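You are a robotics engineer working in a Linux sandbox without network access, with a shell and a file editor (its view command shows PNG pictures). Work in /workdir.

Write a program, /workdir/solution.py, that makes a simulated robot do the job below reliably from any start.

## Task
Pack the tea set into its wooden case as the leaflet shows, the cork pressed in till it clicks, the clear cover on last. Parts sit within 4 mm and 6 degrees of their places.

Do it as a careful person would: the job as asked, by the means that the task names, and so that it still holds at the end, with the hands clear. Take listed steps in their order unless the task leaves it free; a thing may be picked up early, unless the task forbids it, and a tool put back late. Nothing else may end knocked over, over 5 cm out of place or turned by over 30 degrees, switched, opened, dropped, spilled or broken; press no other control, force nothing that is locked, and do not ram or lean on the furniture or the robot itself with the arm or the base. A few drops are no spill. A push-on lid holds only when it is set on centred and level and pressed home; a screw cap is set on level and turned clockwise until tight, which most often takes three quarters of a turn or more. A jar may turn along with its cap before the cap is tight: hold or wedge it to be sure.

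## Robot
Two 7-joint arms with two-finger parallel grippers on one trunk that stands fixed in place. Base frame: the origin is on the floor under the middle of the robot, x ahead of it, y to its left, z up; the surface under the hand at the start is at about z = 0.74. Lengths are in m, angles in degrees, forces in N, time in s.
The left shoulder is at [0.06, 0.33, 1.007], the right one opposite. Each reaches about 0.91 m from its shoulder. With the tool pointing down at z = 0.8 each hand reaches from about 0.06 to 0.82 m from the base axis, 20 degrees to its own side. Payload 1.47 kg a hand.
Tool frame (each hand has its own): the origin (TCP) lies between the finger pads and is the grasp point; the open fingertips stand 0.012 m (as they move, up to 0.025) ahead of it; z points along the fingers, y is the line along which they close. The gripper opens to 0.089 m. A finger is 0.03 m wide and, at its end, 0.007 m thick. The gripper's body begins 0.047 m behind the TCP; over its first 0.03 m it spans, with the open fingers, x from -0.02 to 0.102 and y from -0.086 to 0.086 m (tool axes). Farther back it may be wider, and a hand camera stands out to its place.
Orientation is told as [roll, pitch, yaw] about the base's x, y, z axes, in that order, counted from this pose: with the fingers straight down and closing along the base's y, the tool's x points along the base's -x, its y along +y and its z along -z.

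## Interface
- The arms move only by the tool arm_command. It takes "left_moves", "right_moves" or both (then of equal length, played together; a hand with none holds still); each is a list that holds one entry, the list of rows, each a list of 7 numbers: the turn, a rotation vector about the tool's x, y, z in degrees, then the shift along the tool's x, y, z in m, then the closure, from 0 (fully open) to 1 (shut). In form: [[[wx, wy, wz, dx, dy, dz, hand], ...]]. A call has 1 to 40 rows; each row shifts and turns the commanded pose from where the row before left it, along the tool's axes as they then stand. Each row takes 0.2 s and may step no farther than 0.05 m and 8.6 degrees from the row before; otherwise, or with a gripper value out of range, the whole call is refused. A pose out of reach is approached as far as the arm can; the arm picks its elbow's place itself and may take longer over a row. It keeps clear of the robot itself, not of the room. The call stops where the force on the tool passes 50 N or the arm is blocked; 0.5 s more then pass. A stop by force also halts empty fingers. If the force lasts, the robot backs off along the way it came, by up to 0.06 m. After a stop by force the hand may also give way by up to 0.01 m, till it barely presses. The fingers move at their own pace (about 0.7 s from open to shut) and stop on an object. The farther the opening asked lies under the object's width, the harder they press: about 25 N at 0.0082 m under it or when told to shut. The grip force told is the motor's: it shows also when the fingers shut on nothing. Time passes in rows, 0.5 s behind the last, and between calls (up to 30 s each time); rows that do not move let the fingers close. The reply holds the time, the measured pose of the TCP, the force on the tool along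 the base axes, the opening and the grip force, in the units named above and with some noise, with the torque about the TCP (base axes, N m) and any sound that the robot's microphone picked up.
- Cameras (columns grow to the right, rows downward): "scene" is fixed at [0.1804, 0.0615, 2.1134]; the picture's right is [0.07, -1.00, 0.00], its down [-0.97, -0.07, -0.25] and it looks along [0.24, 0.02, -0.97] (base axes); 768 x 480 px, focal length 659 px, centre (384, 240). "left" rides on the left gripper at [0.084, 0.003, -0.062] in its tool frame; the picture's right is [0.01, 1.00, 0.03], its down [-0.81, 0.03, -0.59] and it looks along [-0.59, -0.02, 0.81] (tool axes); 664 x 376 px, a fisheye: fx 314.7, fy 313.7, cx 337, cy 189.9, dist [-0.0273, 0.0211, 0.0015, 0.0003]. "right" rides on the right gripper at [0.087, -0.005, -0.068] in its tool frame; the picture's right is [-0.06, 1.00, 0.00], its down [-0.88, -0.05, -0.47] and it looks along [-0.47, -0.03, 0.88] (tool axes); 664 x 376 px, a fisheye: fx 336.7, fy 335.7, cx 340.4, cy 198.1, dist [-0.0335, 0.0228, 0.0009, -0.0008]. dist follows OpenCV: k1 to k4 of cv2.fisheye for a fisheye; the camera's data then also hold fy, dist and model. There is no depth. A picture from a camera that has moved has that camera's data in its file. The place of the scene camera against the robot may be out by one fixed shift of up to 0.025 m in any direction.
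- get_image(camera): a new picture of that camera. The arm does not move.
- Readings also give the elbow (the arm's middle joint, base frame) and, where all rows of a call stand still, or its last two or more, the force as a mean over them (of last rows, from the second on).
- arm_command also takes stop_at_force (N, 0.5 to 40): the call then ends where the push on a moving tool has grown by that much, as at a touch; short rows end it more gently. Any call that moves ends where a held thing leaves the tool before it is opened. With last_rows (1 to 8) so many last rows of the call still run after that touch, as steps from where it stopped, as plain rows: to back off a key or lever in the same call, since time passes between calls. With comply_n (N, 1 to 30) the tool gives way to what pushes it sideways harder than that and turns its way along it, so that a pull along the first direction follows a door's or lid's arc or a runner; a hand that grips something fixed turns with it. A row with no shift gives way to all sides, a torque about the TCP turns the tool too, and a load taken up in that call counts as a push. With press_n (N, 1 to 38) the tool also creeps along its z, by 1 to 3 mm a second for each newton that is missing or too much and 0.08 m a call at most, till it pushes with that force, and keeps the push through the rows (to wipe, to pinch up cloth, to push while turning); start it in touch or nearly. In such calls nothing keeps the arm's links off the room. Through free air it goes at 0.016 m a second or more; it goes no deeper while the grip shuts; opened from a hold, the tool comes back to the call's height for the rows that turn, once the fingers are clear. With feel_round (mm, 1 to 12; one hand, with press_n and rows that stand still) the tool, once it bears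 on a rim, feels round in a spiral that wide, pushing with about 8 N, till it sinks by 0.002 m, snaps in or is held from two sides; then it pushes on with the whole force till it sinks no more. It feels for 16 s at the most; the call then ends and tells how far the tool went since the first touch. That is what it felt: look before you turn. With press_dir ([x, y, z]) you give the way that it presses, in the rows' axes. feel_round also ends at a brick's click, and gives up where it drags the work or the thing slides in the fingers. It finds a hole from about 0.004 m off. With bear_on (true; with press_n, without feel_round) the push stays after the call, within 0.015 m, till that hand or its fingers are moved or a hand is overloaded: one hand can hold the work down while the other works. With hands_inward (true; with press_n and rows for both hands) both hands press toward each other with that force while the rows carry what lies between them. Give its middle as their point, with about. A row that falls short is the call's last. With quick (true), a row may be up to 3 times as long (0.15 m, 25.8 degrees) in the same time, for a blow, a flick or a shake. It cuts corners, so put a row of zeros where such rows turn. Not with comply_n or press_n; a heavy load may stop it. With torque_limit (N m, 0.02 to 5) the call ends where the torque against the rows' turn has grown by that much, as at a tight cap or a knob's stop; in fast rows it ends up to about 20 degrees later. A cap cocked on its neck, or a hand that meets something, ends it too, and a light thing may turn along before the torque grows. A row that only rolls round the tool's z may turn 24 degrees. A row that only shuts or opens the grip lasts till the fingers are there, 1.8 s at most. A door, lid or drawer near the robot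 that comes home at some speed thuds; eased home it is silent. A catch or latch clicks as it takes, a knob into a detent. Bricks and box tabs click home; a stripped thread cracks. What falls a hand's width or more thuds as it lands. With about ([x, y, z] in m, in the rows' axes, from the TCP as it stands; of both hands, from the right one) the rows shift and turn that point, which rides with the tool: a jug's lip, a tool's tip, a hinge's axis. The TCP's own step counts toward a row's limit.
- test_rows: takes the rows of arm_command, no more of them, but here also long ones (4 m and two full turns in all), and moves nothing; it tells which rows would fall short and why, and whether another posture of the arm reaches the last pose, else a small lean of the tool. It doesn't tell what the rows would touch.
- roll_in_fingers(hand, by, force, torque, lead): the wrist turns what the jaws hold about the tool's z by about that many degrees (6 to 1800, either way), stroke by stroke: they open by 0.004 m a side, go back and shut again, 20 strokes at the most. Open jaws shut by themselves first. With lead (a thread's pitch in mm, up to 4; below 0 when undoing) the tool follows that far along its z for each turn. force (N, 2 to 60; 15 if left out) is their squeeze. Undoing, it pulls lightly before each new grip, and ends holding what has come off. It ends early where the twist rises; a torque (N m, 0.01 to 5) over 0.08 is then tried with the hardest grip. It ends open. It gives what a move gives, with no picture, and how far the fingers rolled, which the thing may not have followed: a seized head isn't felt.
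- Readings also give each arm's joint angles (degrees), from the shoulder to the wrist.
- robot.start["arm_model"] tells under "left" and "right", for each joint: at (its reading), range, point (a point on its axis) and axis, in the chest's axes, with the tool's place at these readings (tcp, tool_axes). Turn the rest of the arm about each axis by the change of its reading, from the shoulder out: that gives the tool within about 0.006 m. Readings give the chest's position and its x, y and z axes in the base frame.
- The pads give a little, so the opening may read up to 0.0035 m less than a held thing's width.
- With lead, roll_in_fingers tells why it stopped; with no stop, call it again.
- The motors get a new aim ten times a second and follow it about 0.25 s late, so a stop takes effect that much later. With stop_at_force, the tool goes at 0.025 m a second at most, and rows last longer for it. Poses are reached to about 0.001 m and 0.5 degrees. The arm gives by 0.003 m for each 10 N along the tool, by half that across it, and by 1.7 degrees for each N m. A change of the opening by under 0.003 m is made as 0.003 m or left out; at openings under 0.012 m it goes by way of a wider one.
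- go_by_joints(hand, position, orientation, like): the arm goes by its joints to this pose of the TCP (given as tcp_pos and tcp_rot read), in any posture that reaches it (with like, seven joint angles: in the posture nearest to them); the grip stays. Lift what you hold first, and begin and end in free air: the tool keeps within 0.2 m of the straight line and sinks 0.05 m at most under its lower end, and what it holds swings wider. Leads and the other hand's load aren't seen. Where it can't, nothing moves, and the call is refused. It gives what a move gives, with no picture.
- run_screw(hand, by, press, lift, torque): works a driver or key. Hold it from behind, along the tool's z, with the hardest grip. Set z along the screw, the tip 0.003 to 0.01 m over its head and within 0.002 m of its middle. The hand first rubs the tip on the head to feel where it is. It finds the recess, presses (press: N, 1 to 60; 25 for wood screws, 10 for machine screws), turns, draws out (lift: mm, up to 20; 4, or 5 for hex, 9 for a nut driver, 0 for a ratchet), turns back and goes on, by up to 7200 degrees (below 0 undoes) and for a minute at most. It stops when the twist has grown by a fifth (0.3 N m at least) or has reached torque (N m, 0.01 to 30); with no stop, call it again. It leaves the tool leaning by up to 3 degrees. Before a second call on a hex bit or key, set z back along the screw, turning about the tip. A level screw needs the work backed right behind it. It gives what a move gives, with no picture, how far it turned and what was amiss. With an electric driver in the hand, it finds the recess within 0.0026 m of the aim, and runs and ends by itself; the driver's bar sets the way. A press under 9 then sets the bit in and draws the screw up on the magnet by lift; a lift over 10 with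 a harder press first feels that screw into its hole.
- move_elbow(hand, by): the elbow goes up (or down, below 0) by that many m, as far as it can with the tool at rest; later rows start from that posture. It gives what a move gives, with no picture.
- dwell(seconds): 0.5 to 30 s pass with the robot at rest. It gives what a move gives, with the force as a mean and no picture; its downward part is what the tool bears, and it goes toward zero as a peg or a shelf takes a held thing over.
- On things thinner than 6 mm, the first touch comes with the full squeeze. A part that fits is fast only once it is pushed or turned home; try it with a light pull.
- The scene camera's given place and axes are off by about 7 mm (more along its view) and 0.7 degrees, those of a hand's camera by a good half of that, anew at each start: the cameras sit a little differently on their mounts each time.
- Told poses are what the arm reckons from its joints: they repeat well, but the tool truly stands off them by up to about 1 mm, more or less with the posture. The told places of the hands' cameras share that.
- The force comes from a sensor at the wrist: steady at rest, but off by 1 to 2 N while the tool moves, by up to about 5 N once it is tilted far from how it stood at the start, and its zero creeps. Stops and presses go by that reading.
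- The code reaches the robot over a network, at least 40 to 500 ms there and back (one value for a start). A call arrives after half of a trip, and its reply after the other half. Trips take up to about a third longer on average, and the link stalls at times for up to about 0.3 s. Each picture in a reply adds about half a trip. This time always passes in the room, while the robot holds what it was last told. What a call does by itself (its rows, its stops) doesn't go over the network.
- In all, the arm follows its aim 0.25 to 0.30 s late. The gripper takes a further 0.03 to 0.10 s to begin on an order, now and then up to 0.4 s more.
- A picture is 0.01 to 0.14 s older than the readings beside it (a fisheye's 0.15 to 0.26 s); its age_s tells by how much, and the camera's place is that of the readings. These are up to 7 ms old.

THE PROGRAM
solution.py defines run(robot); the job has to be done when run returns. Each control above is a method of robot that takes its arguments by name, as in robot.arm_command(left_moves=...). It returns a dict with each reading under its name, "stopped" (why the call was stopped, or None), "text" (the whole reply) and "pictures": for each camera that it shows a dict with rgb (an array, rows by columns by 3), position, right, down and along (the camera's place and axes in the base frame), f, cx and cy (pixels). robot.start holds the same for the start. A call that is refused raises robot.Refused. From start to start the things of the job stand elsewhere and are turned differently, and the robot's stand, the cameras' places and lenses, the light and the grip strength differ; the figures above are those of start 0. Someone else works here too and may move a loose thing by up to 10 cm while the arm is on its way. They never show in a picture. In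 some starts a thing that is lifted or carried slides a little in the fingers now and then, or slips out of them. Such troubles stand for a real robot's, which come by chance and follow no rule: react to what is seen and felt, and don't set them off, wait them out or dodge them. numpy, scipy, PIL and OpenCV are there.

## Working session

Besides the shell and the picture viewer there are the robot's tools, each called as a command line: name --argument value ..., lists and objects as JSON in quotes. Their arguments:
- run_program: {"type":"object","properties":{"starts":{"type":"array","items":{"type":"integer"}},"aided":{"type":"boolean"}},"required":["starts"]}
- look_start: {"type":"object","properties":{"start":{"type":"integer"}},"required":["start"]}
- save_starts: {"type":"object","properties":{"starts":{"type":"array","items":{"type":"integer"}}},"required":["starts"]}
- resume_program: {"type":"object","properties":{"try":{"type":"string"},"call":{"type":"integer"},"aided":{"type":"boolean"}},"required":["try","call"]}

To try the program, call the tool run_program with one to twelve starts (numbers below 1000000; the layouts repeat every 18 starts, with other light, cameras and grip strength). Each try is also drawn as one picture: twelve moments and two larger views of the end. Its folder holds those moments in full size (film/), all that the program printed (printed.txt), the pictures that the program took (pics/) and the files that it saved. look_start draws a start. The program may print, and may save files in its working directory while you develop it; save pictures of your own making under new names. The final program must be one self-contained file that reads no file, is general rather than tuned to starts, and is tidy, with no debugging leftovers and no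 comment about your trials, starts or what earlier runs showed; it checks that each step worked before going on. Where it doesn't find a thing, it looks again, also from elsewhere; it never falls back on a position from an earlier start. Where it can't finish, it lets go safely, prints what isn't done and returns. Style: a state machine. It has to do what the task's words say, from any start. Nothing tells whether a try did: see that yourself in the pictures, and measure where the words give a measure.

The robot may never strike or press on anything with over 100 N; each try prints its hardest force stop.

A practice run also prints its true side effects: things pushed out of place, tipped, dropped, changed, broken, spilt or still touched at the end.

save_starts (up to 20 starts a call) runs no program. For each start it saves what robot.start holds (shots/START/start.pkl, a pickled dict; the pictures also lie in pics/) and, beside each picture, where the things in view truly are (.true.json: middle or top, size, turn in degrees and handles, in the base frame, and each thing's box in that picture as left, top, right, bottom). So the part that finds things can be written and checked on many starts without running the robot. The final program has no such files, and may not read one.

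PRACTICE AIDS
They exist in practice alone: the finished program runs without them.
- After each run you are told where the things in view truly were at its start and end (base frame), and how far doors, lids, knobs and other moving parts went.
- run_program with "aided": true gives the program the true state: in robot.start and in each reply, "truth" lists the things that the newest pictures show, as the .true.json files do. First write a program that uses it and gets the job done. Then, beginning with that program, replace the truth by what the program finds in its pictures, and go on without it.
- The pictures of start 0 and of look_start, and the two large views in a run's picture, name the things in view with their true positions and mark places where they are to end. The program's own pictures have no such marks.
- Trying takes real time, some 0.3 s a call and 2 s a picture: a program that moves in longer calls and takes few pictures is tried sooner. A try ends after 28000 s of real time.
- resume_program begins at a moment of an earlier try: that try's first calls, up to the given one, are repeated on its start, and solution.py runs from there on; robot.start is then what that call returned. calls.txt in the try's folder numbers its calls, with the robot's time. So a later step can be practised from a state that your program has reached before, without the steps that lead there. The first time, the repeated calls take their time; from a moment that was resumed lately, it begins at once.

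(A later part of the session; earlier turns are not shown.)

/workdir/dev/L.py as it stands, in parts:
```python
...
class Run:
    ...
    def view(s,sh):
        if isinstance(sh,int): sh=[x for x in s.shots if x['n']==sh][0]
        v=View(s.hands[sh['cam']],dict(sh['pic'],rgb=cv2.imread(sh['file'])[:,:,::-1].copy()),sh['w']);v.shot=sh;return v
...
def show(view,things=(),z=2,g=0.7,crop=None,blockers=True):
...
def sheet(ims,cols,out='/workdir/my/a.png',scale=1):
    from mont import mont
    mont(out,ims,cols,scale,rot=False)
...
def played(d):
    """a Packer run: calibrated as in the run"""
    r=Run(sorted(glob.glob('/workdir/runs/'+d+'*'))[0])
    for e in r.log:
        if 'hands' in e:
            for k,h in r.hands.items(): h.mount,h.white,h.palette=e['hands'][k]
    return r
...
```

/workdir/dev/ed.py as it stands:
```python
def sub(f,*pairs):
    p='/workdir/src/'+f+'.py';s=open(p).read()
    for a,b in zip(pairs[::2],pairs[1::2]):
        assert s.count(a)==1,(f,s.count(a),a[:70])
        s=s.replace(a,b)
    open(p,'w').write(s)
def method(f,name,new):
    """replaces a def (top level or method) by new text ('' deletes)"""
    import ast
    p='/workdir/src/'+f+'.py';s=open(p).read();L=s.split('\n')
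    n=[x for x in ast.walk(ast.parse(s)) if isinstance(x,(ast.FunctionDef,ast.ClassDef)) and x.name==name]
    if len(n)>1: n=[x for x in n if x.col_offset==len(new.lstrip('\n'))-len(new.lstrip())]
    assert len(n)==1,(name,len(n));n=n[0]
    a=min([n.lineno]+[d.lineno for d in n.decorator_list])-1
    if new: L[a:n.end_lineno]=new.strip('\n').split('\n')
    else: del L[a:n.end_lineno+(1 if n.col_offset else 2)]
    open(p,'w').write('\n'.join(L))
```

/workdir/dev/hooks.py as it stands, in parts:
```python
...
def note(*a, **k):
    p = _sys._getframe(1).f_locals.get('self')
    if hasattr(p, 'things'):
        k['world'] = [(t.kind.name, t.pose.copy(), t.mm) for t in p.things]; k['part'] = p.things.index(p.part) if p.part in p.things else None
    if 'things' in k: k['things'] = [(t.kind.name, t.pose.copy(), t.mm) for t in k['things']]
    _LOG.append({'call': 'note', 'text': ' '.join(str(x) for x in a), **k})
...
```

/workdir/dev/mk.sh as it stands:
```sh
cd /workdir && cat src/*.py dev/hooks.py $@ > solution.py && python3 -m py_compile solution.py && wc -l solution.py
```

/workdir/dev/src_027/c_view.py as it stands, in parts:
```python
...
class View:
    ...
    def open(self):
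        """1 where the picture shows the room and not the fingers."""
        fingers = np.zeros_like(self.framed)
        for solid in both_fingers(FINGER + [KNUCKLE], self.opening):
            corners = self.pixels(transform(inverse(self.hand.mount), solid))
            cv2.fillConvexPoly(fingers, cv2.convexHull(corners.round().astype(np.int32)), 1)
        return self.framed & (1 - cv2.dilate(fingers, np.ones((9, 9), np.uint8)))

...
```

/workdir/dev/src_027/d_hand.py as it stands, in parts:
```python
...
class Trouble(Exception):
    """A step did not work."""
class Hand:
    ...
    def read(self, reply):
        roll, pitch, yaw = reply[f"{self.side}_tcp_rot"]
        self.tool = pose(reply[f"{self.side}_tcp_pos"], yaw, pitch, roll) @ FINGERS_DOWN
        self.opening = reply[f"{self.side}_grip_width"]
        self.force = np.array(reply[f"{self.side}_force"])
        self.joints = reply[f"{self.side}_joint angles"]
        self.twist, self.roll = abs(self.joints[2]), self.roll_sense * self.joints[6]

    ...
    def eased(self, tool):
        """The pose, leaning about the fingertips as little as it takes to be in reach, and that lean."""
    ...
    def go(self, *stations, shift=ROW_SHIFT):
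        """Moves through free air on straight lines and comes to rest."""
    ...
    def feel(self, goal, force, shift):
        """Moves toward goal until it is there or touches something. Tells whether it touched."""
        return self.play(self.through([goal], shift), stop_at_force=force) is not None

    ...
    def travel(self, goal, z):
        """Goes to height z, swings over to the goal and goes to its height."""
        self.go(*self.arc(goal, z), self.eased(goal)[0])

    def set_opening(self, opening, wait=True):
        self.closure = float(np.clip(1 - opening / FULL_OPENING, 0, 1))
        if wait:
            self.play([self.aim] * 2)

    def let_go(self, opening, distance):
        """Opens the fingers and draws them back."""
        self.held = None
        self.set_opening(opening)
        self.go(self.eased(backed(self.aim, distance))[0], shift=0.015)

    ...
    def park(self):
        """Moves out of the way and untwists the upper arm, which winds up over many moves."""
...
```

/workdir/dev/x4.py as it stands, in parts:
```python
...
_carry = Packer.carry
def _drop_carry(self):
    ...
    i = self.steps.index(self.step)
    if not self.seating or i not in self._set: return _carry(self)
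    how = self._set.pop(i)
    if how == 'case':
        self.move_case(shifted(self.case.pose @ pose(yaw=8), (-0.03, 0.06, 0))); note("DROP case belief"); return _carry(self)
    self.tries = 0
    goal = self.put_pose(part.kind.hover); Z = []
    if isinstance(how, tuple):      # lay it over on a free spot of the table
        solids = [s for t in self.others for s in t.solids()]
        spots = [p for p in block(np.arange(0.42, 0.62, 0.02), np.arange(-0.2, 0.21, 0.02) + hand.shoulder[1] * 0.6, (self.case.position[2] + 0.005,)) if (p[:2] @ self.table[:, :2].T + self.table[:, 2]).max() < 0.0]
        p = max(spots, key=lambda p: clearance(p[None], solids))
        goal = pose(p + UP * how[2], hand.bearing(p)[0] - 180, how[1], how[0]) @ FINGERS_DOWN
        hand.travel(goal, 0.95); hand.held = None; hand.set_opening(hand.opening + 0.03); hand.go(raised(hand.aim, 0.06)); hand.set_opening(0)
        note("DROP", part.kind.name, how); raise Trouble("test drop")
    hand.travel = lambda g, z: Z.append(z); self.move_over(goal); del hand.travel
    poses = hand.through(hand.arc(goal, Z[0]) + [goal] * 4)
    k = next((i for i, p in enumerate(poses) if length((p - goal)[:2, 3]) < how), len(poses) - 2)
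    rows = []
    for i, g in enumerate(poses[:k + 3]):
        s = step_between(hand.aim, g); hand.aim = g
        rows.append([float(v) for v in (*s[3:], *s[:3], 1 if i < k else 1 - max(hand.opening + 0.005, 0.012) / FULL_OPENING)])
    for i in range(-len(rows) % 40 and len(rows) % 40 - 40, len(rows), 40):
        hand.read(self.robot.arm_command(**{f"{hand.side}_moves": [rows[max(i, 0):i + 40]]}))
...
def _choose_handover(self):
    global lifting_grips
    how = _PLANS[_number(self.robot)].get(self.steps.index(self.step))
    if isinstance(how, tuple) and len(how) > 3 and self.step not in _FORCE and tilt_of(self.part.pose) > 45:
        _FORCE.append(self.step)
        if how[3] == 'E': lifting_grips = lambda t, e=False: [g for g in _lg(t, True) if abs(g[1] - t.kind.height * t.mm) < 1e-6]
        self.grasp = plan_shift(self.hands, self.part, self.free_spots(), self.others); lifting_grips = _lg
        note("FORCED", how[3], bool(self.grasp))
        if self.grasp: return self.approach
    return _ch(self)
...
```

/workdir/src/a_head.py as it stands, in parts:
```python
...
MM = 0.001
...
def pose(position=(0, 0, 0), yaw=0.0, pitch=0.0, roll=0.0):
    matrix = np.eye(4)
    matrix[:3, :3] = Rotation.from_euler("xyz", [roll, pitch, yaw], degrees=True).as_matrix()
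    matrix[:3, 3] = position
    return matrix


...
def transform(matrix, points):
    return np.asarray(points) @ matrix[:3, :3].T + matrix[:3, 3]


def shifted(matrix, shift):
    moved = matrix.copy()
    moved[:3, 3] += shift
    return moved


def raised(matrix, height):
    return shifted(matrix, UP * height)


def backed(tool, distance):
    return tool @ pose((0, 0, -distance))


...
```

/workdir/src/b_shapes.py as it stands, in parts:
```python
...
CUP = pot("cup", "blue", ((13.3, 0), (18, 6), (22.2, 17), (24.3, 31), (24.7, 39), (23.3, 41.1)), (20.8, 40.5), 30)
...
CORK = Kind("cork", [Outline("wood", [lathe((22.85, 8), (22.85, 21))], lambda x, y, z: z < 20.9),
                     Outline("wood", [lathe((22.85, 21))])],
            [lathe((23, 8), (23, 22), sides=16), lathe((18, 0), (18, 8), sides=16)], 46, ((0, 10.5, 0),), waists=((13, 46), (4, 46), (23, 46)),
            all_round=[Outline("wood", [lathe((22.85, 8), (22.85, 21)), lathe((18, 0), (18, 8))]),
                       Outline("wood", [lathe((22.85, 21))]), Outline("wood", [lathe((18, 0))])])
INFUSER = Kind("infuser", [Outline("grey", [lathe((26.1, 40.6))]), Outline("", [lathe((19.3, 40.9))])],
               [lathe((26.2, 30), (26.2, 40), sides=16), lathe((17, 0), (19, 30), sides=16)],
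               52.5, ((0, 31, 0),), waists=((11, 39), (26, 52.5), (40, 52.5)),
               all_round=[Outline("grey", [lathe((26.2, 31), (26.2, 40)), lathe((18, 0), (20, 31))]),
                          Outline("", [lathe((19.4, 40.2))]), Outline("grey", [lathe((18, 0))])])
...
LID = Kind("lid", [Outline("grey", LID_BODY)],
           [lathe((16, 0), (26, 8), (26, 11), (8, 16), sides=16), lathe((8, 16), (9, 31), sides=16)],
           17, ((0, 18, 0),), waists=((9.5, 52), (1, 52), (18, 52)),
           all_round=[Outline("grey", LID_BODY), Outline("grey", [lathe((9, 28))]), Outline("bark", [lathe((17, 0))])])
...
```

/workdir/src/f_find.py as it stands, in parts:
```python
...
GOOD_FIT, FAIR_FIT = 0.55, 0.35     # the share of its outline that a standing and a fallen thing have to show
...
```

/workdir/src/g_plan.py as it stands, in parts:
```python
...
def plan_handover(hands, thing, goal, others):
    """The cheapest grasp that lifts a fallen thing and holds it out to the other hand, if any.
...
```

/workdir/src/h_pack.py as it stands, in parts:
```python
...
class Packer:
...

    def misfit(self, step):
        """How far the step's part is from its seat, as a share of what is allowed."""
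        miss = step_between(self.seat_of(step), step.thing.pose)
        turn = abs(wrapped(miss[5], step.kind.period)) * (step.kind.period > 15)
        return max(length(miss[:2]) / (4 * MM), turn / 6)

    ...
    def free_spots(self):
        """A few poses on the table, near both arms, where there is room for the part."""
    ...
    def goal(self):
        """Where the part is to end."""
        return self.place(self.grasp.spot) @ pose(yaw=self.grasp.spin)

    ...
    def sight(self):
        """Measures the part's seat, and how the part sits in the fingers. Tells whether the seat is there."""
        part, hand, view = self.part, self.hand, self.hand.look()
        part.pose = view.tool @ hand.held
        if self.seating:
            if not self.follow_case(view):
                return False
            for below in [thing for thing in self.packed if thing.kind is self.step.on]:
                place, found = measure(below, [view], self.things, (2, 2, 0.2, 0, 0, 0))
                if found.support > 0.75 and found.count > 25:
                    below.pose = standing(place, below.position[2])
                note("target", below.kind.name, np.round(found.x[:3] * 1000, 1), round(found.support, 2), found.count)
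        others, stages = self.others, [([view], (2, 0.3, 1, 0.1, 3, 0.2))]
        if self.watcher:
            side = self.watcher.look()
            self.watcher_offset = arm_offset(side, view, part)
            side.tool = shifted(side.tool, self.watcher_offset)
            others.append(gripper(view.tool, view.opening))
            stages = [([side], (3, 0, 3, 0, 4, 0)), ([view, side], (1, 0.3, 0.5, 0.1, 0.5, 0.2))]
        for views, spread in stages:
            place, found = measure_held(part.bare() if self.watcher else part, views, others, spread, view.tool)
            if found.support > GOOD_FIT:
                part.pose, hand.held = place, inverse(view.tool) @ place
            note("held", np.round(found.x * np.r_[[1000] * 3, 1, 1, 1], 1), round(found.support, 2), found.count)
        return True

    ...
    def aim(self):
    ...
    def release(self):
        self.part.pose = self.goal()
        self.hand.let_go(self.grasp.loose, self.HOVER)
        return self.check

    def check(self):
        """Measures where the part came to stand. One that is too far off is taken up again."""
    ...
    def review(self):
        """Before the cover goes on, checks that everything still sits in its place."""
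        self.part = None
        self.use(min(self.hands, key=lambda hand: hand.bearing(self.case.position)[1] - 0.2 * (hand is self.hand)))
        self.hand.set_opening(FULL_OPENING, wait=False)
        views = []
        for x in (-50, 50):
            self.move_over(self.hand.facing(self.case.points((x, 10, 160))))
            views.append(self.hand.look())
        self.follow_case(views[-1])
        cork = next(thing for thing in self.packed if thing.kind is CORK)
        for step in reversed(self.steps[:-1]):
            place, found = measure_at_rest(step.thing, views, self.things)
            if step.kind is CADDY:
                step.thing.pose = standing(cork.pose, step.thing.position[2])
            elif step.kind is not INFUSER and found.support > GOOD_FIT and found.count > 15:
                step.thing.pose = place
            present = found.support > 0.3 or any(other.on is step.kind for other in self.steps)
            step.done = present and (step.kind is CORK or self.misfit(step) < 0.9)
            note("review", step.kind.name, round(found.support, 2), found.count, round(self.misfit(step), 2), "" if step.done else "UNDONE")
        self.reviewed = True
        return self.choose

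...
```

run_program --starts '[51,52,53,54]' --aided true

```text
start 51: the program ran to its end; ended at 479 s after 237 calls; force stops 3, the hardest at 103 N; side effects: none; picture: runs/028_start51/film.png
truly, at the start (base frame, m): long divider middle [0.645, 0.354, 0.762], turned -65.0 degrees; short divider middle [0.573, 0.327, 0.762], turned -62.0 degrees; short divider middle [0.613, 0.348, 0.762], turned 118.0 degrees; small blue cup middle [0.606, 0.514, 0.763], turned 46.0 degrees; small blue cup middle [0.504, 0.421, 0.763], turned 70.0 degrees; small blue cup middle [0.521, -0.042, 0.763], turned -61.0 degrees; white brewing mug middle [0.347, 0.476, 0.765], turned -10.0 degrees; steel infuser middle [0.287, -0.221, 0.762], turned 75.0 degrees; white mug lid middle [0.646, 0.078, 0.758], turned 90.0 degrees; small red caddy middle [0.382, 0.351, 0.767], turned 61.0 degrees; tea frog middle [0.324, -0.067, 0.77], turned 39.0 degrees; clear cover middle [0.484, -0.272, 0.799], turned -34.0 degrees; cork stopper middle [0.433, -0.067, 0.753], turned -130.0 degrees; tea set case middle [0.504, 0.142, 0.758], turned -93.0 degrees
truly, at the end (base frame, m): long divider middle [0.505, 0.143, 0.765], turned -93.0 degrees; short divider middle [0.503, 0.109, 0.765], turned 177.0 degrees; short divider middle [0.507, 0.177, 0.765], turned -3.0 degrees; small blue cup middle [0.606, 0.514, 0.763], turned 46.0 degrees; small blue cup middle [0.504, 0.421, 0.763], turned 70.0 degrees; small blue cup middle [0.521, -0.042, 0.763], turned -61.0 degrees; white brewing mug middle [0.542, 0.209, 0.774], turned -58.0 degrees; steel infuser middle [0.287, -0.221, 0.762], turned 75.0 degrees; white mug lid middle [0.646, 0.078, 0.758], turned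 90.0 degrees; small red caddy middle [0.536, 0.074, 0.776], turned 28.0 degrees; tea frog middle [0.539, 0.142, 0.779], turned -92.0 degrees; clear cover middle [0.484, -0.272, 0.799], turned -34.0 degrees; cork stopper middle [0.433, -0.067, 0.753], turned -130.0 degrees; green mailer left inner wall middle [0.382, -0.498, 0.744], turned to -0.0 degrees (shut 90.0, open 0.0); green mailer left wall top middle [0.38, -0.534, 0.744], turned to -0.0 degrees (shut 90.0, open 0.0); green mailer left front ear middle [0.295, -0.581, 0.744], turned to -0.0 degrees (shut 90.0, open 0.0)
truly, parts that move: green mailer left inner wall turns from 90 (shut) to 0 (open) degrees: -0 at the start, -0 to -0 on the way, -0 at the end; green mailer left wall top turns from 90 (shut) to 0 (open) degrees: -0 at the start, -0 to -0 on the way, -0 at the end; green mailer left front ear turns from 90 (shut) to 0 (open) degrees: -0 at the start, -0 to -0 on the way, -0 at the end; green mailer left outer wall turns from 90 (shut) to 0 (open) degrees: -0 at the start, -0 to -0 on the way, -0 at the end
Setback in _drop_carry: the left arm met something on its way.
Setback in _drop_carry: the left arm met something on its way.
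Setback in _drop_carry: the left arm met something on its way.
The tea set is packed.

start 52: the program ran to its end; ended at 576 s after 289 calls; force stops 0; side effects: none; picture: runs/028_start52/film.png
truly, at the start (base frame, m): long divider middle [0.461, 0.53, 0.764], turned -41.0 degrees; short divider middle [0.414, 0.49, 0.764], turned 129.0 degrees; short divider middle [0.447, 0.516, 0.764], turned 129.0 degrees; small blue cup middle [0.408, 0.656, 0.765], turned 165.0 degrees; small blue cup middle [0.29, 0.285, 0.765], turned -97.0 degrees; small blue cup middle [0.317, 0.565, 0.765], turned -93.0 degrees; white brewing mug middle [0.332, 0.154, 0.767], turned -67.0 degrees; steel infuser middle [0.439, -0.121, 0.764], turned -119.0 degrees; white mug lid middle [0.372, 0.074, 0.759], turned 110.0 degrees; small red caddy middle [0.602, 0.056, 0.768], turned -110.0 degrees; tea frog middle [0.278, 0.451, 0.77], turned -74.0 degrees; clear cover middle [0.613, -0.126, 0.798], turned 167.0 degrees; cork stopper middle [0.419, -0.05, 0.755], turned -73.0 degrees; divider rest middle [0.447, 0.516, 0.751], turned -51.0 degrees; tea set case middle [0.49, 0.247, 0.759], turned -136.0 degrees
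truly, at the end (base frame, m): long divider middle [0.489, 0.246, 0.767], turned -135.0 degrees; short divider middle [0.467, 0.224, 0.767], turned 134.0 degrees; short divider middle [0.512, 0.268, 0.767], turned 135.0 degrees; small blue cup middle [0.408, 0.656, 0.765], turned 165.0 degrees; small blue cup middle [0.29, 0.285, 0.765], turned -97.0 degrees; small blue cup middle [0.317, 0.565, 0.765], turned -93.0 degrees; white brewing mug middle [0.557, 0.269, 0.775], turned -37.0 degrees; steel infuser middle [0.557, 0.268, 0.787], turned -74.0 degrees; white mug lid middle [0.372, 0.074, 0.759], turned 110.0 degrees; small red caddy middle [0.466, 0.179, 0.777], turned -111.0 degrees; tea frog middle [0.511, 0.224, 0.779], turned -136.0 degrees; clear cover middle [0.613, -0.126, 0.798], turned 167.0 degrees; cork stopper middle [0.466, 0.179, 0.804], turned -28.0 degrees; divider rest middle [0.447, 0.516, 0.751], turned -51.0 degrees; green mailer left front ear middle [0.466, -0.497, 0.746], turned to -0.0 degrees (shut 90.0, open 0.0); green mailer front wall middle [0.488, -0.602, 0.746], turned to 0.0 degrees (shut 90.0, open 0.0)
truly, parts that move: green mailer left front ear turns from 90 (shut) to 0 (open) degrees: -0 at the start, -0 to -0 on the way, -0 at the end; green mailer front wall turns from 90 (shut) to 0 (open) degrees: 0 at the start, 0 to 0 on the way, 0 at the end; green mailer left inner wall turns from 90 (shut) to 0 (open) degrees: -0 at the start, -0 to -0 on the way, -0 at the end; green mailer left wall top turns from 90 (shut) to 0 (open) degrees: -0 at the start, -0 to -0 on the way, -0 at the end
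Setback in _drop_carry: the left arm does not reach.
Setback in _drop_carry: the left arm does not reach.
Setback in _drop_carry: the left arm does not reach.
The tea set is packed.

start 53: the program ran to its end; ended at 825 s after 417 calls; force stops 2, the hardest at 91 N; side effects: none; picture: runs/028_start53/film.png
truly, at the start (base frame, m): long divider middle [0.487, 0.163, 0.767], turned -104.0 degrees; short divider middle [0.423, 0.175, 0.767], turned 71.0 degrees; short divider middle [0.478, 0.163, 0.767], turned 71.0 degrees; small blue cup middle [0.416, 0.275, 0.768], turned -80.0 degrees; small blue cup middle [0.298, -0.174, 0.768], turned 81.0 degrees; small blue cup middle [0.362, 0.072, 0.768], turned -81.0 degrees; white brewing mug middle [0.591, -0.073, 0.77], turned -33.0 degrees; steel infuser middle [0.596, 0.093, 0.767], turned -148.0 degrees; white mug lid middle [0.603, -0.216, 0.763], turned 120.0 degrees; small red caddy middle [0.347, -0.292, 0.772], turned -17.0 degrees; tea frog middle [0.296, 0.178, 0.774], turned -3.0 degrees; clear cover middle [0.607, -0.423, 0.801], turned 76.0 degrees; cork stopper middle [0.51, -0.23, 0.759], turned -163.0 degrees; divider rest middle [0.462, 0.162, 0.755], turned -109.0 degrees; tea set case middle [0.468, -0.073, 0.763], turned -91.0 degrees
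truly, at the end (base frame, m): long divider middle [0.47, -0.072, 0.77], turned -91.0 degrees; short divider middle [0.47, -0.103, 0.77], turned -1.0 degrees; short divider middle [0.47, -0.041, 0.77], turned -1.0 degrees; small blue cup middle [0.416, 0.275, 0.768], turned -80.0 degrees; small blue cup middle [0.438, -0.071, 0.776], turned 77.0 degrees; small blue cup middle [0.437, -0.133, 0.776], turned -97.0 degrees; white brewing mug middle [0.501, -0.01, 0.778], turned -34.0 degrees; steel infuser middle [0.501, -0.012, 0.79], turned -164.0 degrees; white mug lid middle [0.5, -0.011, 0.817], turned 150.0 degrees; small red caddy middle [0.497, -0.136, 0.78], turned -3.0 degrees; tea frog middle [0.501, -0.072, 0.782], turned -91.0 degrees; clear cover middle [0.616, -0.424, 0.801], turned 75.0 degrees; cork stopper middle [0.497, -0.136, 0.806], turned -149.0 degrees; green mailer left inner wall middle [0.371, -0.716, 0.75], turned to -0.0 degrees (shut 90.0, open 0.0); tea brick middle [0.505, -0.681, 0.757], turned -28.0 degrees; green mailer left wall top middle [0.37, -0.752, 0.75], turned to -0.0 degrees (shut 90.0, open 0.0)
truly, parts that move: green mailer left inner wall turns from 90 (shut) to 0 (open) degrees: -0 at the start, -0 to -0 on the way, -0 at the end; green mailer left wall top turns from 90 (shut) to 0 (open) degrees: -0 at the start, -0 to -0 on the way, -0 at the end
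Setback in locate: the cup is not where it was.
Setback in _drop_carry: the right arm met something on its way.
Setback in _drop_carry: the right arm met something on its way.
The tea set is packed.

start 54: the program ran to its end; ended at 1050 s after 529 calls; force stops 0; side effects: none; picture: runs/028_start54/film.png
truly, at the start (base frame, m): long divider middle [0.718, 0.432, 0.759], turned -82.0 degrees; short divider middle [0.622, 0.404, 0.759], turned 97.0 degrees; short divider middle [0.645, 0.423, 0.759], turned 99.0 degrees; small blue cup middle [0.642, 0.305, 0.76], turned 48.0 degrees; small blue cup middle [0.4, -0.094, 0.76], turned -153.0 degrees; small blue cup middle [0.475, -0.173, 0.76], turned 92.0 degrees; white brewing mug middle [0.425, -0.216, 0.762], turned 172.0 degrees; steel infuser middle [0.526, 0.401, 0.759], turned -149.0 degrees; white mug lid middle [0.549, 0.307, 0.755], turned 66.0 degrees; small red caddy middle [0.436, 0.13, 0.764], turned -102.0 degrees; tea frog middle [0.431, 0.023, 0.766], turned -156.0 degrees; clear cover middle [0.63, -0.137, 0.794], turned -81.0 degrees; cork stopper middle [0.478, 0.288, 0.751], turned 72.0 degrees; divider rest middle [0.664, 0.41, 0.747], turned -83.0 degrees; tea set case middle [0.607, 0.131, 0.755], turned -97.0 degrees
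truly, at the end (base frame, m): long divider middle [0.61, 0.133, 0.762], turned -97.0 degrees; short divider middle [0.607, 0.102, 0.762], turned 173.0 degrees; short divider middle [0.613, 0.165, 0.762], turned -7.0 degrees; small blue cup middle [0.571, 0.074, 0.769], turned 11.0 degrees; small blue cup middle [0.577, 0.137, 0.769], turned -129.0 degrees; small blue cup middle [0.586, 0.201, 0.769], turned 116.0 degrees; white brewing mug middle [0.647, 0.194, 0.771], turned -152.0 degrees; steel infuser middle [0.647, 0.194, 0.783], turned -173.0 degrees; white mug lid middle [0.647, 0.195, 0.81], turned 59.0 degrees; small red caddy middle [0.635, 0.067, 0.773], turned -108.0 degrees; tea frog middle [0.641, 0.13, 0.775], turned -97.0 degrees; clear cover middle [0.63, -0.137, 0.794], turned -81.0 degrees; cork stopper middle [0.635, 0.067, 0.799], turned 37.0 degrees; green mailer left front ear middle [0.357, -0.582, 0.742], turned to -0.0 degrees (shut 90.0, open 0.0); green mailer left inner wall middle [0.448, -0.503, 0.742], turned to -0.0 degrees (shut 90.0, open 0.0); green mailer left wall top middle [0.445, -0.539, 0.742], turned to -0.0 degrees (shut 90.0, open 0.0)
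truly, parts that move: green mailer left front ear turns from 90 (shut) to 0 (open) degrees: -0 at the start, -0 to -0 on the way, -0 at the end; green mailer left inner wall turns from 90 (shut) to 0 (open) degrees: -0 at the start, -0 to -0 on the way, -0 at the end; green mailer left wall top turns from 90 (shut) to 0 (open) degrees: -0 at the start, -0 to -0 on the way, -0 at the end
Setback in locate: the infuser is not where it was.
Setback in locate: the infuser is not where it was.
Not done: infuser, lid, cover.
```

```bash
cd /workdir/dev; python3 lg.py 028_start54 "UNDONE|TROUB|^held|^locate|^check|MISF|BLOCK|^grip|review (lid|cork|inf)" 325 460| cut -c1-130 | head -70
```

```text
== 028_start54
325 locate 0.88 21 0.4  ERR -0.6 -0.2 0.0 0.0 0.0 0.0
327 locate 0.84 26 0.4  ERR -0.6 -0.6 0.0 0.0 0.0 0.0
330 grip 48.5 [-0.2 0.1 -0.4]  
333 held [-1.3 0.2 -0.6 0 5.3 0 ] 0.45 42  ERR -0.7 -0.4 0.4 0.0 0.3 0.0
335 held [-1. 0 -0.5 0 4.1 0 ] 0.32 24  ERR -1.6 -0.9 0.4 0.0 0.3 0.0
342 check [0.1 -0.3 0 0 0 0 ] 0.8 12  ERR -0.5 -1.2 0.0 0.0 0.0 0.0
344 locate 0.94 16 0.6  ERR -0.4 -0.1 0.1 0.0 0.0 0.0
346 locate 0.95 19 0.2  ERR -0.6 -0.0 0.1 0.0 0.0 0.0
349 grip 54.2 [-0.2 0 -0.5]  
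352 held [-2. -0.1 -0.9 0 7.6 0 ] 0.6 70  ERR -0.7 -0.2 0.8 0.0 7.8 0.0
354 held [1.3 0 0.3 0 2.8 0 ] 0.47 35  ERR -0.5 0.2 1.6 0.0 0.4 8.0
361 check [1.9 1.6 0 0 0 0 ] 0.92 12  ERR -0.9 -0.6 0.1 0.0 0.0 0.0
361 MISFIT 0.6132544111090907 mug 
363 locate 1.0 13 0.5  ERR -0.6 -1.0 0.1 0.0 0.0 0.0
365 locate 1.0 15 0.5  ERR -0.0 -1.1 0.1 0.0 0.0 0.0
368 grip 53.6 [-0.5 -0.2 -0.7]  
371 held [-3. -0.1 -0.7 0 7.6 0 ] 0.59 66  ERR -1.5 -0.8 1.2 0.0 7.7 0.0
373 held [1.7 -0.4 -0.1 0 3. 0 ] 0.51 37  ERR -0.9 -0.5 0.9 0.0 0.0 8.0
378 check [-0.6 1.4 0 0 0 0 ] 0.92 12  ERR -0.3 -0.1 0.1 0.0 0.0 0.0
380 TROUBLE locate the infuser is not where it was infuser 
388 check fallen  ERR 56.5 -174.7 79.4 0.0 137.6 0.0
391 TROUBLE locate the infuser is not where it was infuser 
```

```bash
cd /workdir/dev; cat > e7.py <<'EOF'
from ed import *
sub('h_pack','''    def misfit(self, step):''','''    def riders(self, step):
        """The parts that have been put on top of the step's part."""
        return [other.thing for other in self.steps
                if other.thing and other.seat[:2] == step.seat[:2] and other.seat[2] > step.seat[2]]

    def misfit(self, step):''',
'''            elif step.kind is not INFUSER and found.support > GOOD_FIT and found.count > 15:
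                step.thing.pose = place
            present = found.support > 0.3 or any(other.on is step.kind for other in self.steps)
            step.done = present and (step.kind is CORK or self.misfit(step) < 0.9)
''','''            elif found.support > GOOD_FIT and found.count > 15:
                step.thing.pose = place
            present = found.support > 0.3 or bool(self.riders(step))
            step.done = present and (step.kind in (CORK, INFUSER) or self.misfit(step) < 0.9)
''',
'''        others, stages = self.others, [([view], (2, 0.3, 1, 0.1, 3, 0.2))]
''','''        if self.riders(self.step):
            return True
        others, stages = self.others, [([view], (2, 0.3, 1, 0.1, 3, 0.2))]
''',
'''        self.part.pose = self.goal()
        self.hand.let_go(self.grasp.loose, self.HOVER)
''','''        self.part.pose = self.goal()
        for rider in self.riders(self.step):
            rider.pose = shifted(rider.pose, self.part.position - self.origin[:3, 3])
        self.hand.let_go(self.grasp.loose, self.HOVER)
''')
EOF
python3 e7.py; python3 - <<'EOF'
s=open('x4.py').read()
a=s.index("        solids = [s for t in self.others");b=s.index("        note(\"DROP\", part.kind.name, how); raise Trouble(\"test drop\")\n    hand.travel")
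s=s[:a]+'''        tilt = {CUP: 79, INFUSER: 77, LID: 135}.get(part.kind, 90); other = [h for h in self.hands if h is not hand][0]; G = None
        global takes
        tk = takes; takes = lambda H, *a: tk([other] if len(H) == 2 else H, *a)
        for spot, heading in product(self.free_spots(), (how[0], -how[0], 90, -90)):
            L = pose(spot[:3, 3], heading, tilt) @ pose((0, 0, -part.kind.height / 2 * part.mm))
            L = raised(L, spot[2, 3] - transform(L, part.kind.corners * part.mm)[:, 2].min())
            G = G or plan_handover(self.hands, replace(part, pose=L), spot, self.others)
            if G: break
        takes = tk
        if not G: note("DROP no plan"); return _carry(self)
        hand.travel(G.spot @ G.then.hold, 1.0)
        other.set_opening(G.opening, wait=False)
        T = G.spot @ G.hold
        other.travel(backed(T, 0.15), other.aim[2, 3]); other.go(backed(T, 0.06)); other.feel(T, 6, 5 * MM); other.set_opening(0)
        hand.let_go(hand.opening + 0.012, 0.12); hand.park()
        T = other.eased(L @ G.hold)[0]
        other.travel(raised(T, 0.03), 1.0); other.feel(raised(T, -0.004), 3, 2 * MM); other.let_go(G.opening, 0.06); other.set_opening(0)
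        self.hand = other; part.pose = L
'''+s[b:]
s=s.replace("len(how) > 3","len(how) > 1").replace("how[3]","how[1]")
open('x4.py','w').write(s)
EOF
cat > xp.py <<'EOF'
_PLANS = {51: {3: (60, 'E'), 4: (120,), 5: (45,)},
          52: {5: (100, 'S'), 6: (30,), 7: (140,)},
          53: {8: (70,), 9: (20,), 10: (150, 'S')},
          54: {13: 1}}
EOF
sh mk.sh dev/xk.py dev/x4.py dev/xp.py
```

```text
2073 solution.py
```

run_program --starts '[51,52,53,54]' --aided true

```text
start 51: the program ran to its end; ended at 532 s after 256 calls; force stops 0; side effects: none; picture: runs/029_start51/film.png
truly, at the start (base frame, m): long divider middle [0.645, 0.354, 0.762], turned -65.0 degrees; short divider middle [0.573, 0.327, 0.762], turned -62.0 degrees; short divider middle [0.613, 0.348, 0.762], turned 118.0 degrees; small blue cup middle [0.606, 0.514, 0.763], turned 46.0 degrees; small blue cup middle [0.504, 0.421, 0.763], turned 70.0 degrees; small blue cup middle [0.521, -0.042, 0.763], turned -61.0 degrees; white brewing mug middle [0.347, 0.476, 0.765], turned -10.0 degrees; steel infuser middle [0.287, -0.221, 0.762], turned 75.0 degrees; white mug lid middle [0.646, 0.078, 0.758], turned 90.0 degrees; small red caddy middle [0.382, 0.351, 0.767], turned 61.0 degrees; tea frog middle [0.324, -0.067, 0.77], turned 39.0 degrees; clear cover middle [0.484, -0.272, 0.799], turned -34.0 degrees; cork stopper middle [0.433, -0.067, 0.753], turned -130.0 degrees; tea set case middle [0.504, 0.142, 0.758], turned -93.0 degrees
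truly, at the end (base frame, m): long divider middle [0.506, 0.143, 0.765], turned -93.0 degrees; short divider middle [0.504, 0.11, 0.765], turned -3.0 degrees; short divider middle [0.508, 0.177, 0.765], turned 176.0 degrees; small blue cup middle [0.606, 0.514, 0.763], turned 46.0 degrees; small blue cup middle [0.504, 0.421, 0.763], turned 70.0 degrees; small blue cup middle [0.521, -0.042, 0.763], turned -61.0 degrees; white brewing mug middle [0.347, 0.476, 0.765], turned -10.0 degrees; steel infuser middle [0.287, -0.221, 0.762], turned 75.0 degrees; white mug lid middle [0.646, 0.078, 0.758], turned 90.0 degrees; small red caddy middle [0.321, 0.016, 0.767], turned 180.0 degrees; tea frog middle [0.324, -0.067, 0.77], turned 39.0 degrees; clear cover middle [0.484, -0.272, 0.799], turned -34.0 degrees; cork stopper middle [0.433, -0.067, 0.753], turned -130.0 degrees; green mailer left inner wall middle [0.382, -0.498, 0.744], turned to -0.0 degrees (shut 90.0, open 0.0); green mailer left wall top middle [0.38, -0.534, 0.744], turned to -0.0 degrees (shut 90.0, open 0.0); green mailer left front ear middle [0.295, -0.581, 0.744], turned to -0.0 degrees (shut 90.0, open 0.0)
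truly, parts that move: green mailer left inner wall turns from 90 (shut) to 0 (open) degrees: -0 at the start, -0 to -0 on the way, -0 at the end; green mailer left wall top turns from 90 (shut) to 0 (open) degrees: -0 at the start, -0 to -0 on the way, -0 at the end; green mailer left front ear turns from 90 (shut) to 0 (open) degrees: -0 at the start, -0 to -0 on the way, -0 at the end; green mailer left lid wing turns from 90 (shut) to 0 (open) degrees: 0 at the start, 0 to 0 on the way, 0 at the end; green mailer left outer wall turns from 90 (shut) to 0 (open) degrees: -0 at the start, -0 to -0 on the way, -0 at the end
Setback in _drop_carry: test drop.
Setback in check: the caddy does not stand where it was put.
Setback in approach: row 1 steps farther than a row can; nothing moved.
Setback in approach: row 1 steps farther than a row can; nothing moved.
Setback in recover: the right arm does not reach.
Setback in recover: the right arm does not reach.
Setback in recover: the right arm does not reach.
Setback in recover: the right arm does not reach.
Setback in recover: the right arm does not reach.
Setback in recover: the right arm does not reach.
Setback in recover: the right arm does not reach.
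Setback in recover: the right arm does not reach.
Setback in recover: the right arm does not reach.
Setback in recover: the right arm does not reach.
Setback in recover: the right arm does not reach.
Setback in recover: the right arm does not reach.
Setback in recover: the right arm does not reach.
Not done: caddy, frog, mug.

start 52: the program ran to its end; ended at 656 s after 321 calls; force stops 0; side effects: none; picture: runs/029_start52/film.png
truly, at the start (base frame, m): long divider middle [0.461, 0.53, 0.764], turned -41.0 degrees; short divider middle [0.414, 0.49, 0.764], turned 129.0 degrees; short divider middle [0.447, 0.516, 0.764], turned 129.0 degrees; small blue cup middle [0.408, 0.656, 0.765], turned 165.0 degrees; small blue cup middle [0.29, 0.285, 0.765], turned -97.0 degrees; small blue cup middle [0.317, 0.565, 0.765], turned -93.0 degrees; white brewing mug middle [0.332, 0.154, 0.767], turned -67.0 degrees; steel infuser middle [0.439, -0.121, 0.764], turned -119.0 degrees; white mug lid middle [0.372, 0.074, 0.759], turned 110.0 degrees; small red caddy middle [0.602, 0.056, 0.768], turned -110.0 degrees; tea frog middle [0.278, 0.451, 0.77], turned -74.0 degrees; clear cover middle [0.613, -0.126, 0.798], turned 167.0 degrees; cork stopper middle [0.419, -0.05, 0.755], turned -73.0 degrees; divider rest middle [0.447, 0.516, 0.751], turned -51.0 degrees; tea set case middle [0.49, 0.247, 0.759], turned -136.0 degrees
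truly, at the end (base frame, m): long divider middle [0.489, 0.247, 0.767], turned -136.0 degrees; short divider middle [0.466, 0.225, 0.767], turned 134.0 degrees; short divider middle [0.512, 0.269, 0.767], turned 134.0 degrees; small blue cup middle [0.408, 0.656, 0.765], turned 165.0 degrees; small blue cup middle [0.29, 0.285, 0.765], turned -97.0 degrees; small blue cup middle [0.317, 0.565, 0.765], turned -93.0 degrees; white brewing mug middle [0.478, 0.036, 0.771], turned -170.0 degrees; steel infuser middle [0.439, -0.121, 0.764], turned -119.0 degrees; white mug lid middle [0.372, 0.074, 0.759], turned 110.0 degrees; small red caddy middle [0.467, 0.181, 0.777], turned -111.0 degrees; tea frog middle [0.511, 0.224, 0.779], turned -135.0 degrees; clear cover middle [0.613, -0.126, 0.798], turned 167.0 degrees; cork stopper middle [0.419, -0.05, 0.755], turned -73.0 degrees; divider rest middle [0.447, 0.516, 0.751], turned -51.0 degrees; green mailer left front ear middle [0.466, -0.497, 0.746], turned to -0.0 degrees (shut 90.0, open 0.0); green mailer front wall middle [0.488, -0.602, 0.746], turned to 0.0 degrees (shut 90.0, open 0.0)
truly, parts that move: green mailer left front ear turns from 90 (shut) to 0 (open) degrees: -0 at the start, -0 to -0 on the way, -0 at the end; green mailer front wall turns from 90 (shut) to 0 (open) degrees: 0 at the start, 0 to 0 on the way, 0 at the end; green mailer left inner wall turns from 90 (shut) to 0 (open) degrees: -0 at the start, -0 to -0 on the way, -0 at the end; green mailer left wall top turns from 90 (shut) to 0 (open) degrees: -0 at the start, -0 to -0 on the way, -0 at the end
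Setback in _drop_carry: test drop.
Not done: mug, cork, infuser.

start 53: the program ran to its end; ended at 851 s after 375 calls; force stops 0; side effects: none; picture: runs/029_start53/film.png
truly, at the start (base frame, m): long divider middle [0.487, 0.163, 0.767], turned -104.0 degrees; short divider middle [0.423, 0.175, 0.767], turned 71.0 degrees; short divider middle [0.478, 0.163, 0.767], turned 71.0 degrees; small blue cup middle [0.416, 0.275, 0.768], turned -80.0 degrees; small blue cup middle [0.298, -0.174, 0.768], turned 81.0 degrees; small blue cup middle [0.362, 0.072, 0.768], turned -81.0 degrees; white brewing mug middle [0.591, -0.073, 0.77], turned -33.0 degrees; steel infuser middle [0.596, 0.093, 0.767], turned -148.0 degrees; white mug lid middle [0.603, -0.216, 0.763], turned 120.0 degrees; small red caddy middle [0.347, -0.292, 0.772], turned -17.0 degrees; tea frog middle [0.296, 0.178, 0.774], turned -3.0 degrees; clear cover middle [0.607, -0.423, 0.801], turned 76.0 degrees; cork stopper middle [0.51, -0.23, 0.759], turned -163.0 degrees; divider rest middle [0.462, 0.162, 0.755], turned -109.0 degrees; tea set case middle [0.468, -0.073, 0.763], turned -91.0 degrees
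truly, at the end (base frame, m): long divider middle [0.472, -0.071, 0.77], turned -91.0 degrees; short divider middle [0.471, -0.102, 0.77], turned -1.0 degrees; short divider middle [0.473, -0.04, 0.77], turned -1.0 degrees; small blue cup middle [0.416, 0.275, 0.768], turned -80.0 degrees; small blue cup middle [0.298, -0.174, 0.768], turned 81.0 degrees; small blue cup middle [0.362, 0.072, 0.768], turned -81.0 degrees; white brewing mug middle [0.503, -0.01, 0.778], turned -19.0 degrees; steel infuser middle [0.503, -0.009, 0.79], turned -165.0 degrees; white mug lid middle [0.292, -0.008, 0.762], turned 89.0 degrees; small red caddy middle [0.499, -0.135, 0.78], turned -5.0 degrees; tea frog middle [0.503, -0.072, 0.782], turned -92.0 degrees; clear cover middle [0.607, -0.423, 0.801], turned 76.0 degrees; cork stopper middle [0.499, -0.135, 0.806], turned -149.0 degrees; green mailer left inner wall middle [0.371, -0.716, 0.75], turned to -0.0 degrees (shut 90.0, open 0.0); tea brick middle [0.505, -0.681, 0.757], turned -28.0 degrees; green mailer left wall top middle [0.37, -0.752, 0.75], turned to -0.0 degrees (shut 90.0, open 0.0)
truly, parts that move: green mailer left inner wall turns from 90 (shut) to 0 (open) degrees: -0 at the start, -0 to -0 on the way, -0 at the end; green mailer left wall top turns from 90 (shut) to 0 (open) degrees: -0 at the start, -0 to -0 on the way, -0 at the end; green mailer left outer wall turns from 90 (shut) to 0 (open) degrees: -0 at the start, -0 to -0 on the way, -0 at the end
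Setback in _drop_carry: test drop.
Setback in pick: the fingers missed the lid.
Setback in pick: the fingers missed the lid.
Setback in pick: the fingers missed the lid.
Setback in locate: the lid is not where it was.
Setback in pick: the fingers missed the lid.
Not done: lid, cup, cup.

start 54: the program ran to its end; ended at 785 s after 398 calls; force stops 0; side effects: none; picture: runs/029_start54/film.png
truly, at the start (base frame, m): long divider middle [0.718, 0.432, 0.759], turned -82.0 degrees; short divider middle [0.622, 0.404, 0.759], turned 97.0 degrees; short divider middle [0.645, 0.423, 0.759], turned 99.0 degrees; small blue cup middle [0.642, 0.305, 0.76], turned 48.0 degrees; small blue cup middle [0.4, -0.094, 0.76], turned -153.0 degrees; small blue cup middle [0.475, -0.173, 0.76], turned 92.0 degrees; white brewing mug middle [0.425, -0.216, 0.762], turned 172.0 degrees; steel infuser middle [0.526, 0.401, 0.759], turned -149.0 degrees; white mug lid middle [0.549, 0.307, 0.755], turned 66.0 degrees; small red caddy middle [0.436, 0.13, 0.764], turned -102.0 degrees; tea frog middle [0.431, 0.023, 0.766], turned -156.0 degrees; clear cover middle [0.63, -0.137, 0.794], turned -81.0 degrees; cork stopper middle [0.478, 0.288, 0.751], turned 72.0 degrees; divider rest middle [0.664, 0.41, 0.747], turned -83.0 degrees; tea set case middle [0.607, 0.131, 0.755], turned -97.0 degrees
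truly, at the end (base frame, m): long divider middle [0.61, 0.131, 0.762], turned -97.0 degrees; short divider middle [0.606, 0.1, 0.762], turned 173.0 degrees; short divider middle [0.614, 0.163, 0.762], turned -7.0 degrees; small blue cup middle [0.571, 0.072, 0.769], turned 12.0 degrees; small blue cup middle [0.579, 0.134, 0.769], turned -129.0 degrees; small blue cup middle [0.587, 0.199, 0.769], turned 115.0 degrees; white brewing mug middle [0.649, 0.191, 0.771], turned -150.0 degrees; steel infuser middle [0.649, 0.192, 0.783], turned -171.0 degrees; white mug lid middle [0.649, 0.192, 0.81], turned 60.0 degrees; small red caddy middle [0.634, 0.064, 0.773], turned -94.0 degrees; tea frog middle [0.642, 0.13, 0.775], turned -98.0 degrees; clear cover middle [0.611, 0.132, 0.802], turned -97.0 degrees; cork stopper middle [0.634, 0.064, 0.799], turned 51.0 degrees; green mailer left front ear middle [0.357, -0.582, 0.742], turned to -0.0 degrees (shut 90.0, open 0.0); green mailer left inner wall middle [0.448, -0.503, 0.742], turned to -0.0 degrees (shut 90.0, open 0.0); green mailer left wall top middle [0.445, -0.539, 0.742], turned to -0.0 degrees (shut 90.0, open 0.0)
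truly, parts that move: green mailer left front ear turns from 90 (shut) to 0 (open) degrees: -0 at the start, -0 to -0 on the way, -0 at the end; green mailer left inner wall turns from 90 (shut) to 0 (open) degrees: -0 at the start, -0 to -0 on the way, -0 at the end; green mailer left wall top turns from 90 (shut) to 0 (open) degrees: -0 at the start, -0 to -0 on the way, -0 at the end
The tea set is packed.
```

```bash
cd /workdir/dev; for s in 51 52 53; do python3 lg.py 029_start$s "DROP|FORCED|FALLEN|TROUB|^held|^locate|^check|MISF|BLOCK|^grip|^lower T|LOST|STOP|state (offer|choose_h|survey|fin)" | awk '/DROP/{p=1} p' | cut -c1-130 | head -34; done
```

```text
164 DROP caddy (60, 'E') caddy 
164 TROUBLE _drop_carry test drop caddy 
173 FALLEN True 0.78 caddy 
173 check fallen  ERR 0.5 -0.3 1.0 0.0 89.6 90.0
173 FORCED E True caddy 
178 locate 0.85 77 0.6  ERR 0.2 -0.8 0.7 0.0 90.3 90.0
180 locate 0.78 81 0.7  ERR 0.5 -0.3 0.7 0.0 90.7 90.0
183 grip 49.8 [-0.1 0.2 0.1]  
189 lower True [0.1 -0.2 -1.6 -0.1 0.1 0.2] [-0.4 0.3 0 ]  
192 TROUBLE check the caddy does not stand where it was put caddy 
200 FALLEN True 0.77 caddy 
200 check fallen  ERR 0.0 -0.9 0.0 0.0 90.5 90.0
204 TROUBLE approach row 1 steps farther than a row can; nothing moved caddy 
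212 FALLEN True 0.78 caddy 
212 check fallen  ERR 0.3 -0.9 0.6 0.0 90.2 90.0
213 TROUBLE approach row 1 steps farther than a row can; nothing moved caddy 
216 TROUBLE recover the right arm does not reach caddy 
219 TROUBLE recover the right arm does not reach caddy 
222 TROUBLE recover the right arm does not reach caddy 
225 TROUBLE recover the right arm does not reach caddy 
228 TROUBLE recover the right arm does not reach caddy 
231 TROUBLE recover the right arm does not reach caddy 
234 TROUBLE recover the right arm does not reach caddy 
237 TROUBLE recover the right arm does not reach caddy 
240 TROUBLE recover the right arm does not reach caddy 
243 TROUBLE recover the right arm does not reach caddy 
246 TROUBLE recover the right arm does not reach caddy 
249 TROUBLE recover the right arm does not reach caddy 
252 TROUBLE recover the right arm does not reach caddy 
252 state finish caddy  
183 DROP mug (100, 'S') mug 
183 TROUBLE _drop_carry test drop mug 
191 FALLEN False 0.14 mug 
191 state survey   
224 state survey   
256 state survey   
288 state survey   
320 state finish   
291 DROP lid (70,) lid 
291 TROUBLE _drop_carry test drop lid 
302 FALLEN True 0.46 lid 
302 check fallen  ERR -2.7 209.6 51.7 0.0 5.4 134.0
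306 locate 0.73 66 3.6  ERR -2.6 213.1 53.3 0.0 6.6 134.0
308 locate 0.59 69 1.7  ERR -2.0 214.3 54.0 0.0 5.9 134.0
311 grip 0.0 [0.3 1. -0.4]  
311 TROUBLE pick the fingers missed the lid lid 
319 FALLEN True 0.54 lid 
319 check fallen  ERR -2.9 210.4 52.6 0.0 0.0 134.0
321 locate 0.89 40 0.3  ERR -2.6 210.4 52.6 0.0 0.0 134.0
323 locate 0.96 46 1.0  ERR -3.5 210.8 52.6 0.0 0.0 134.0
326 grip 0.0 [0.2 0.7 -0.7]  
326 TROUBLE pick the fingers missed the lid lid 
334 FALLEN True 0.52 lid 
334 check fallen  ERR -3.3 210.5 52.8 0.0 0.0 134.0
336 locate 0.89 40 0.1  ERR -3.2 210.4 52.8 0.0 0.0 134.0
338 locate 0.9 43 0.3  ERR -3.3 210.8 52.8 0.0 0.0 134.0
341 grip 0.0 [0.7 0.7 -0.6]  
341 TROUBLE pick the fingers missed the lid lid 
349 FALLEN True 0.53 lid 
349 check fallen  ERR -2.7 210.4 52.7 0.0 0.0 134.0
351 LOST 0.49 39 7.4 lid 
351 TROUBLE locate the lid is not where it was lid 
359 FALLEN True 0.57 lid 
359 check fallen  ERR -2.7 210.3 52.8 0.0 0.0 134.0
361 locate 0.91 41 0.2  ERR -2.8 210.2 52.8 0.0 0.0 134.0
363 locate 0.92 45 0.6  ERR -3.0 210.8 52.8 0.0 0.0 134.0
366 grip 0.0 [0.6 0.5 -0.7]  
366 TROUBLE pick the fingers missed the lid lid 
374 FALLEN True 0.52 lid 
374 check fallen  ERR -2.5 211.1 52.7 0.0 3.3 134.0
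374 state finish lid  
```

```bash
cd /workdir/dev; cat > t43.py <<'EOF'
from lg import *
ims=[]
for d,n in (('029_start52',191),('029_start53',302)):
    r=played(d);S=[s for s in r.shots if s['n']<=n][-3:]
    for s in S: v=r.view(s);print(d,s['n'],s['cam'],v.tool[:3,3]);ims.append(show(v,z=1))
sheet(ims,3,scale=0.8)
r=played('029_start51')
for e in r.log:
    if 199<=e.get('n',0)<=216 and 't' in e and e['call']!='get_image': print(e['n'],e['stack'][:4],e['kw'],e.get('side'),e[e['side']+'_tcp_pos'],e[e['side']+'_tcp_rot'],e[e['side']+'_joint angles'])
EOF
python3 t43.py
```

```text
029_start52 187 right [0.473 0.025 0.919]
029_start52 189 right [0.473 0.025 0.918]
029_start52 191 right [0.474 0.025 0.919]
029_start53 298 left [ 0.292 -0.009  0.907]
029_start53 300 left [ 0.292 -0.009  0.907]
029_start53 302 left [ 0.292 -0.009  0.907]
199 ['search_fallen', 'move_over', 'travel', 'go'] {'left_moves': 19} left [0.2977, 0.0154, 0.923] [0.3, 0.1, 7.2] [23.9, -12.7, 28.0, 136.3, 7.1, 55.4, -125.6]
201 ['approach', 'use', 'park', 'travel'] {'left_moves': 40} left [0.3552, 0.3957, 1.0371] [0.0, -0.2, -75.0] [-51.7, -41.1, 28.4, 135.8, 18.6, 82.2, 72.9]
202 ['approach', 'use', 'park', 'travel'] {'left_moves': 12} left [0.2996, 0.4698, 1.0375] [-0.1, 0.0, 0.2] [-75.8, -49.1, 30.7, 138.5, 22.8, 86.8, 124.2]
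203 ['approach', 'use', 'park'] {'hand': 'left', 'position': [0.3001, 0.46980000000000005, 1.0371000000000001], 'like': [-30.25643716352927, -40.0, 0.0, 140.0, 0.0, 80.0, 149.74356283647074], 'orientation': [0, 0, 0.0]} left [0.2995, 0.4696, 1.037] [0.1, -0.1, 0.2] [-31.6, -40.4, 1.0, 140.0, 0.6, 80.3, 149.3]
204 ['approach', 'move_over', 'travel', 'go'] {'right_moves': 40} right [0.3374, 0.0838, 1.0097] [-20.0, 64.9, 78.7] [74.9, 68.8, -8.0, 20.2, -41.3, 144.5, 134.0]
205 ['recover', 'let_go', 'set_opening', 'play'] {'right_moves': 2} right [0.3372, 0.0837, 1.0101] [-20.0, 64.9, 78.8] [75.0, 68.8, -8.0, 20.2, -41.4, 144.5, 134.0]
206 ['recover', 'let_go', 'go', 'play'] {'right_moves': 5} right [0.3248, 0.1342, 1.039] [-30.0, 40.3, 70.7] [87.7, 55.0, -37.1, 36.9, -11.2, 124.2, 150.1]
207 ['search_fallen', 'move_over', 'travel', 'go'] {'right_moves': 13} right [0.32, 0.0166, 0.923] [-0.1, -0.1, 113.3] [92.6, -5.2, -38.8, 129.1, -4.0, 54.9, 122.9]
209 ['search_fallen', 'move_over', 'travel', 'go'] {'right_moves': 19} right [0.3198, 0.0168, 0.9228] [-0.1, 0.0, -126.8] [99.2, -5.5, -45.2, 128.9, -4.6, 55.1, 3.6]
211 ['search_fallen', 'move_over', 'travel', 'go'] {'right_moves': 19} right [0.3198, 0.0166, 0.9229] [0.0, 0.0, -6.9] [110.1, -7.0, -55.7, 128.9, -7.0, 55.3, -114.5]
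213 ['approach', 'move_over', 'travel', 'go'] {'right_moves': 40} right [0.3225, 0.0815, 1.0028] [15.7, 65.0, 174.9] [-30.0, -39.4, 99.6, 116.9, -30.5, 63.7, 101.6]
214 ['recover', 'let_go', 'set_opening', 'play'] {'right_moves': 2} right [0.3226, 0.0815, 1.0028] [15.6, 65.0, 174.9] [-30.0, -39.4, 99.5, 116.9, -30.5, 63.6, 101.5]
215 ['recover', 'let_go', 'go', 'play'] {'right_moves': 6} right [0.3226, 0.0815, 1.0029] [15.6, 65.0, 174.9] [-30.0, -39.4, 99.5, 116.9, -30.5, 63.6, 101.5]
216 ['recover', 'let_go', 'go', 'play'] {'right_moves': 5} right [0.3226, 0.0815, 1.0029] [15.6, 65.0, 174.9] [-30.0, -39.4, 99.5, 116.9, -30.5, 63.6, 101.5]
```

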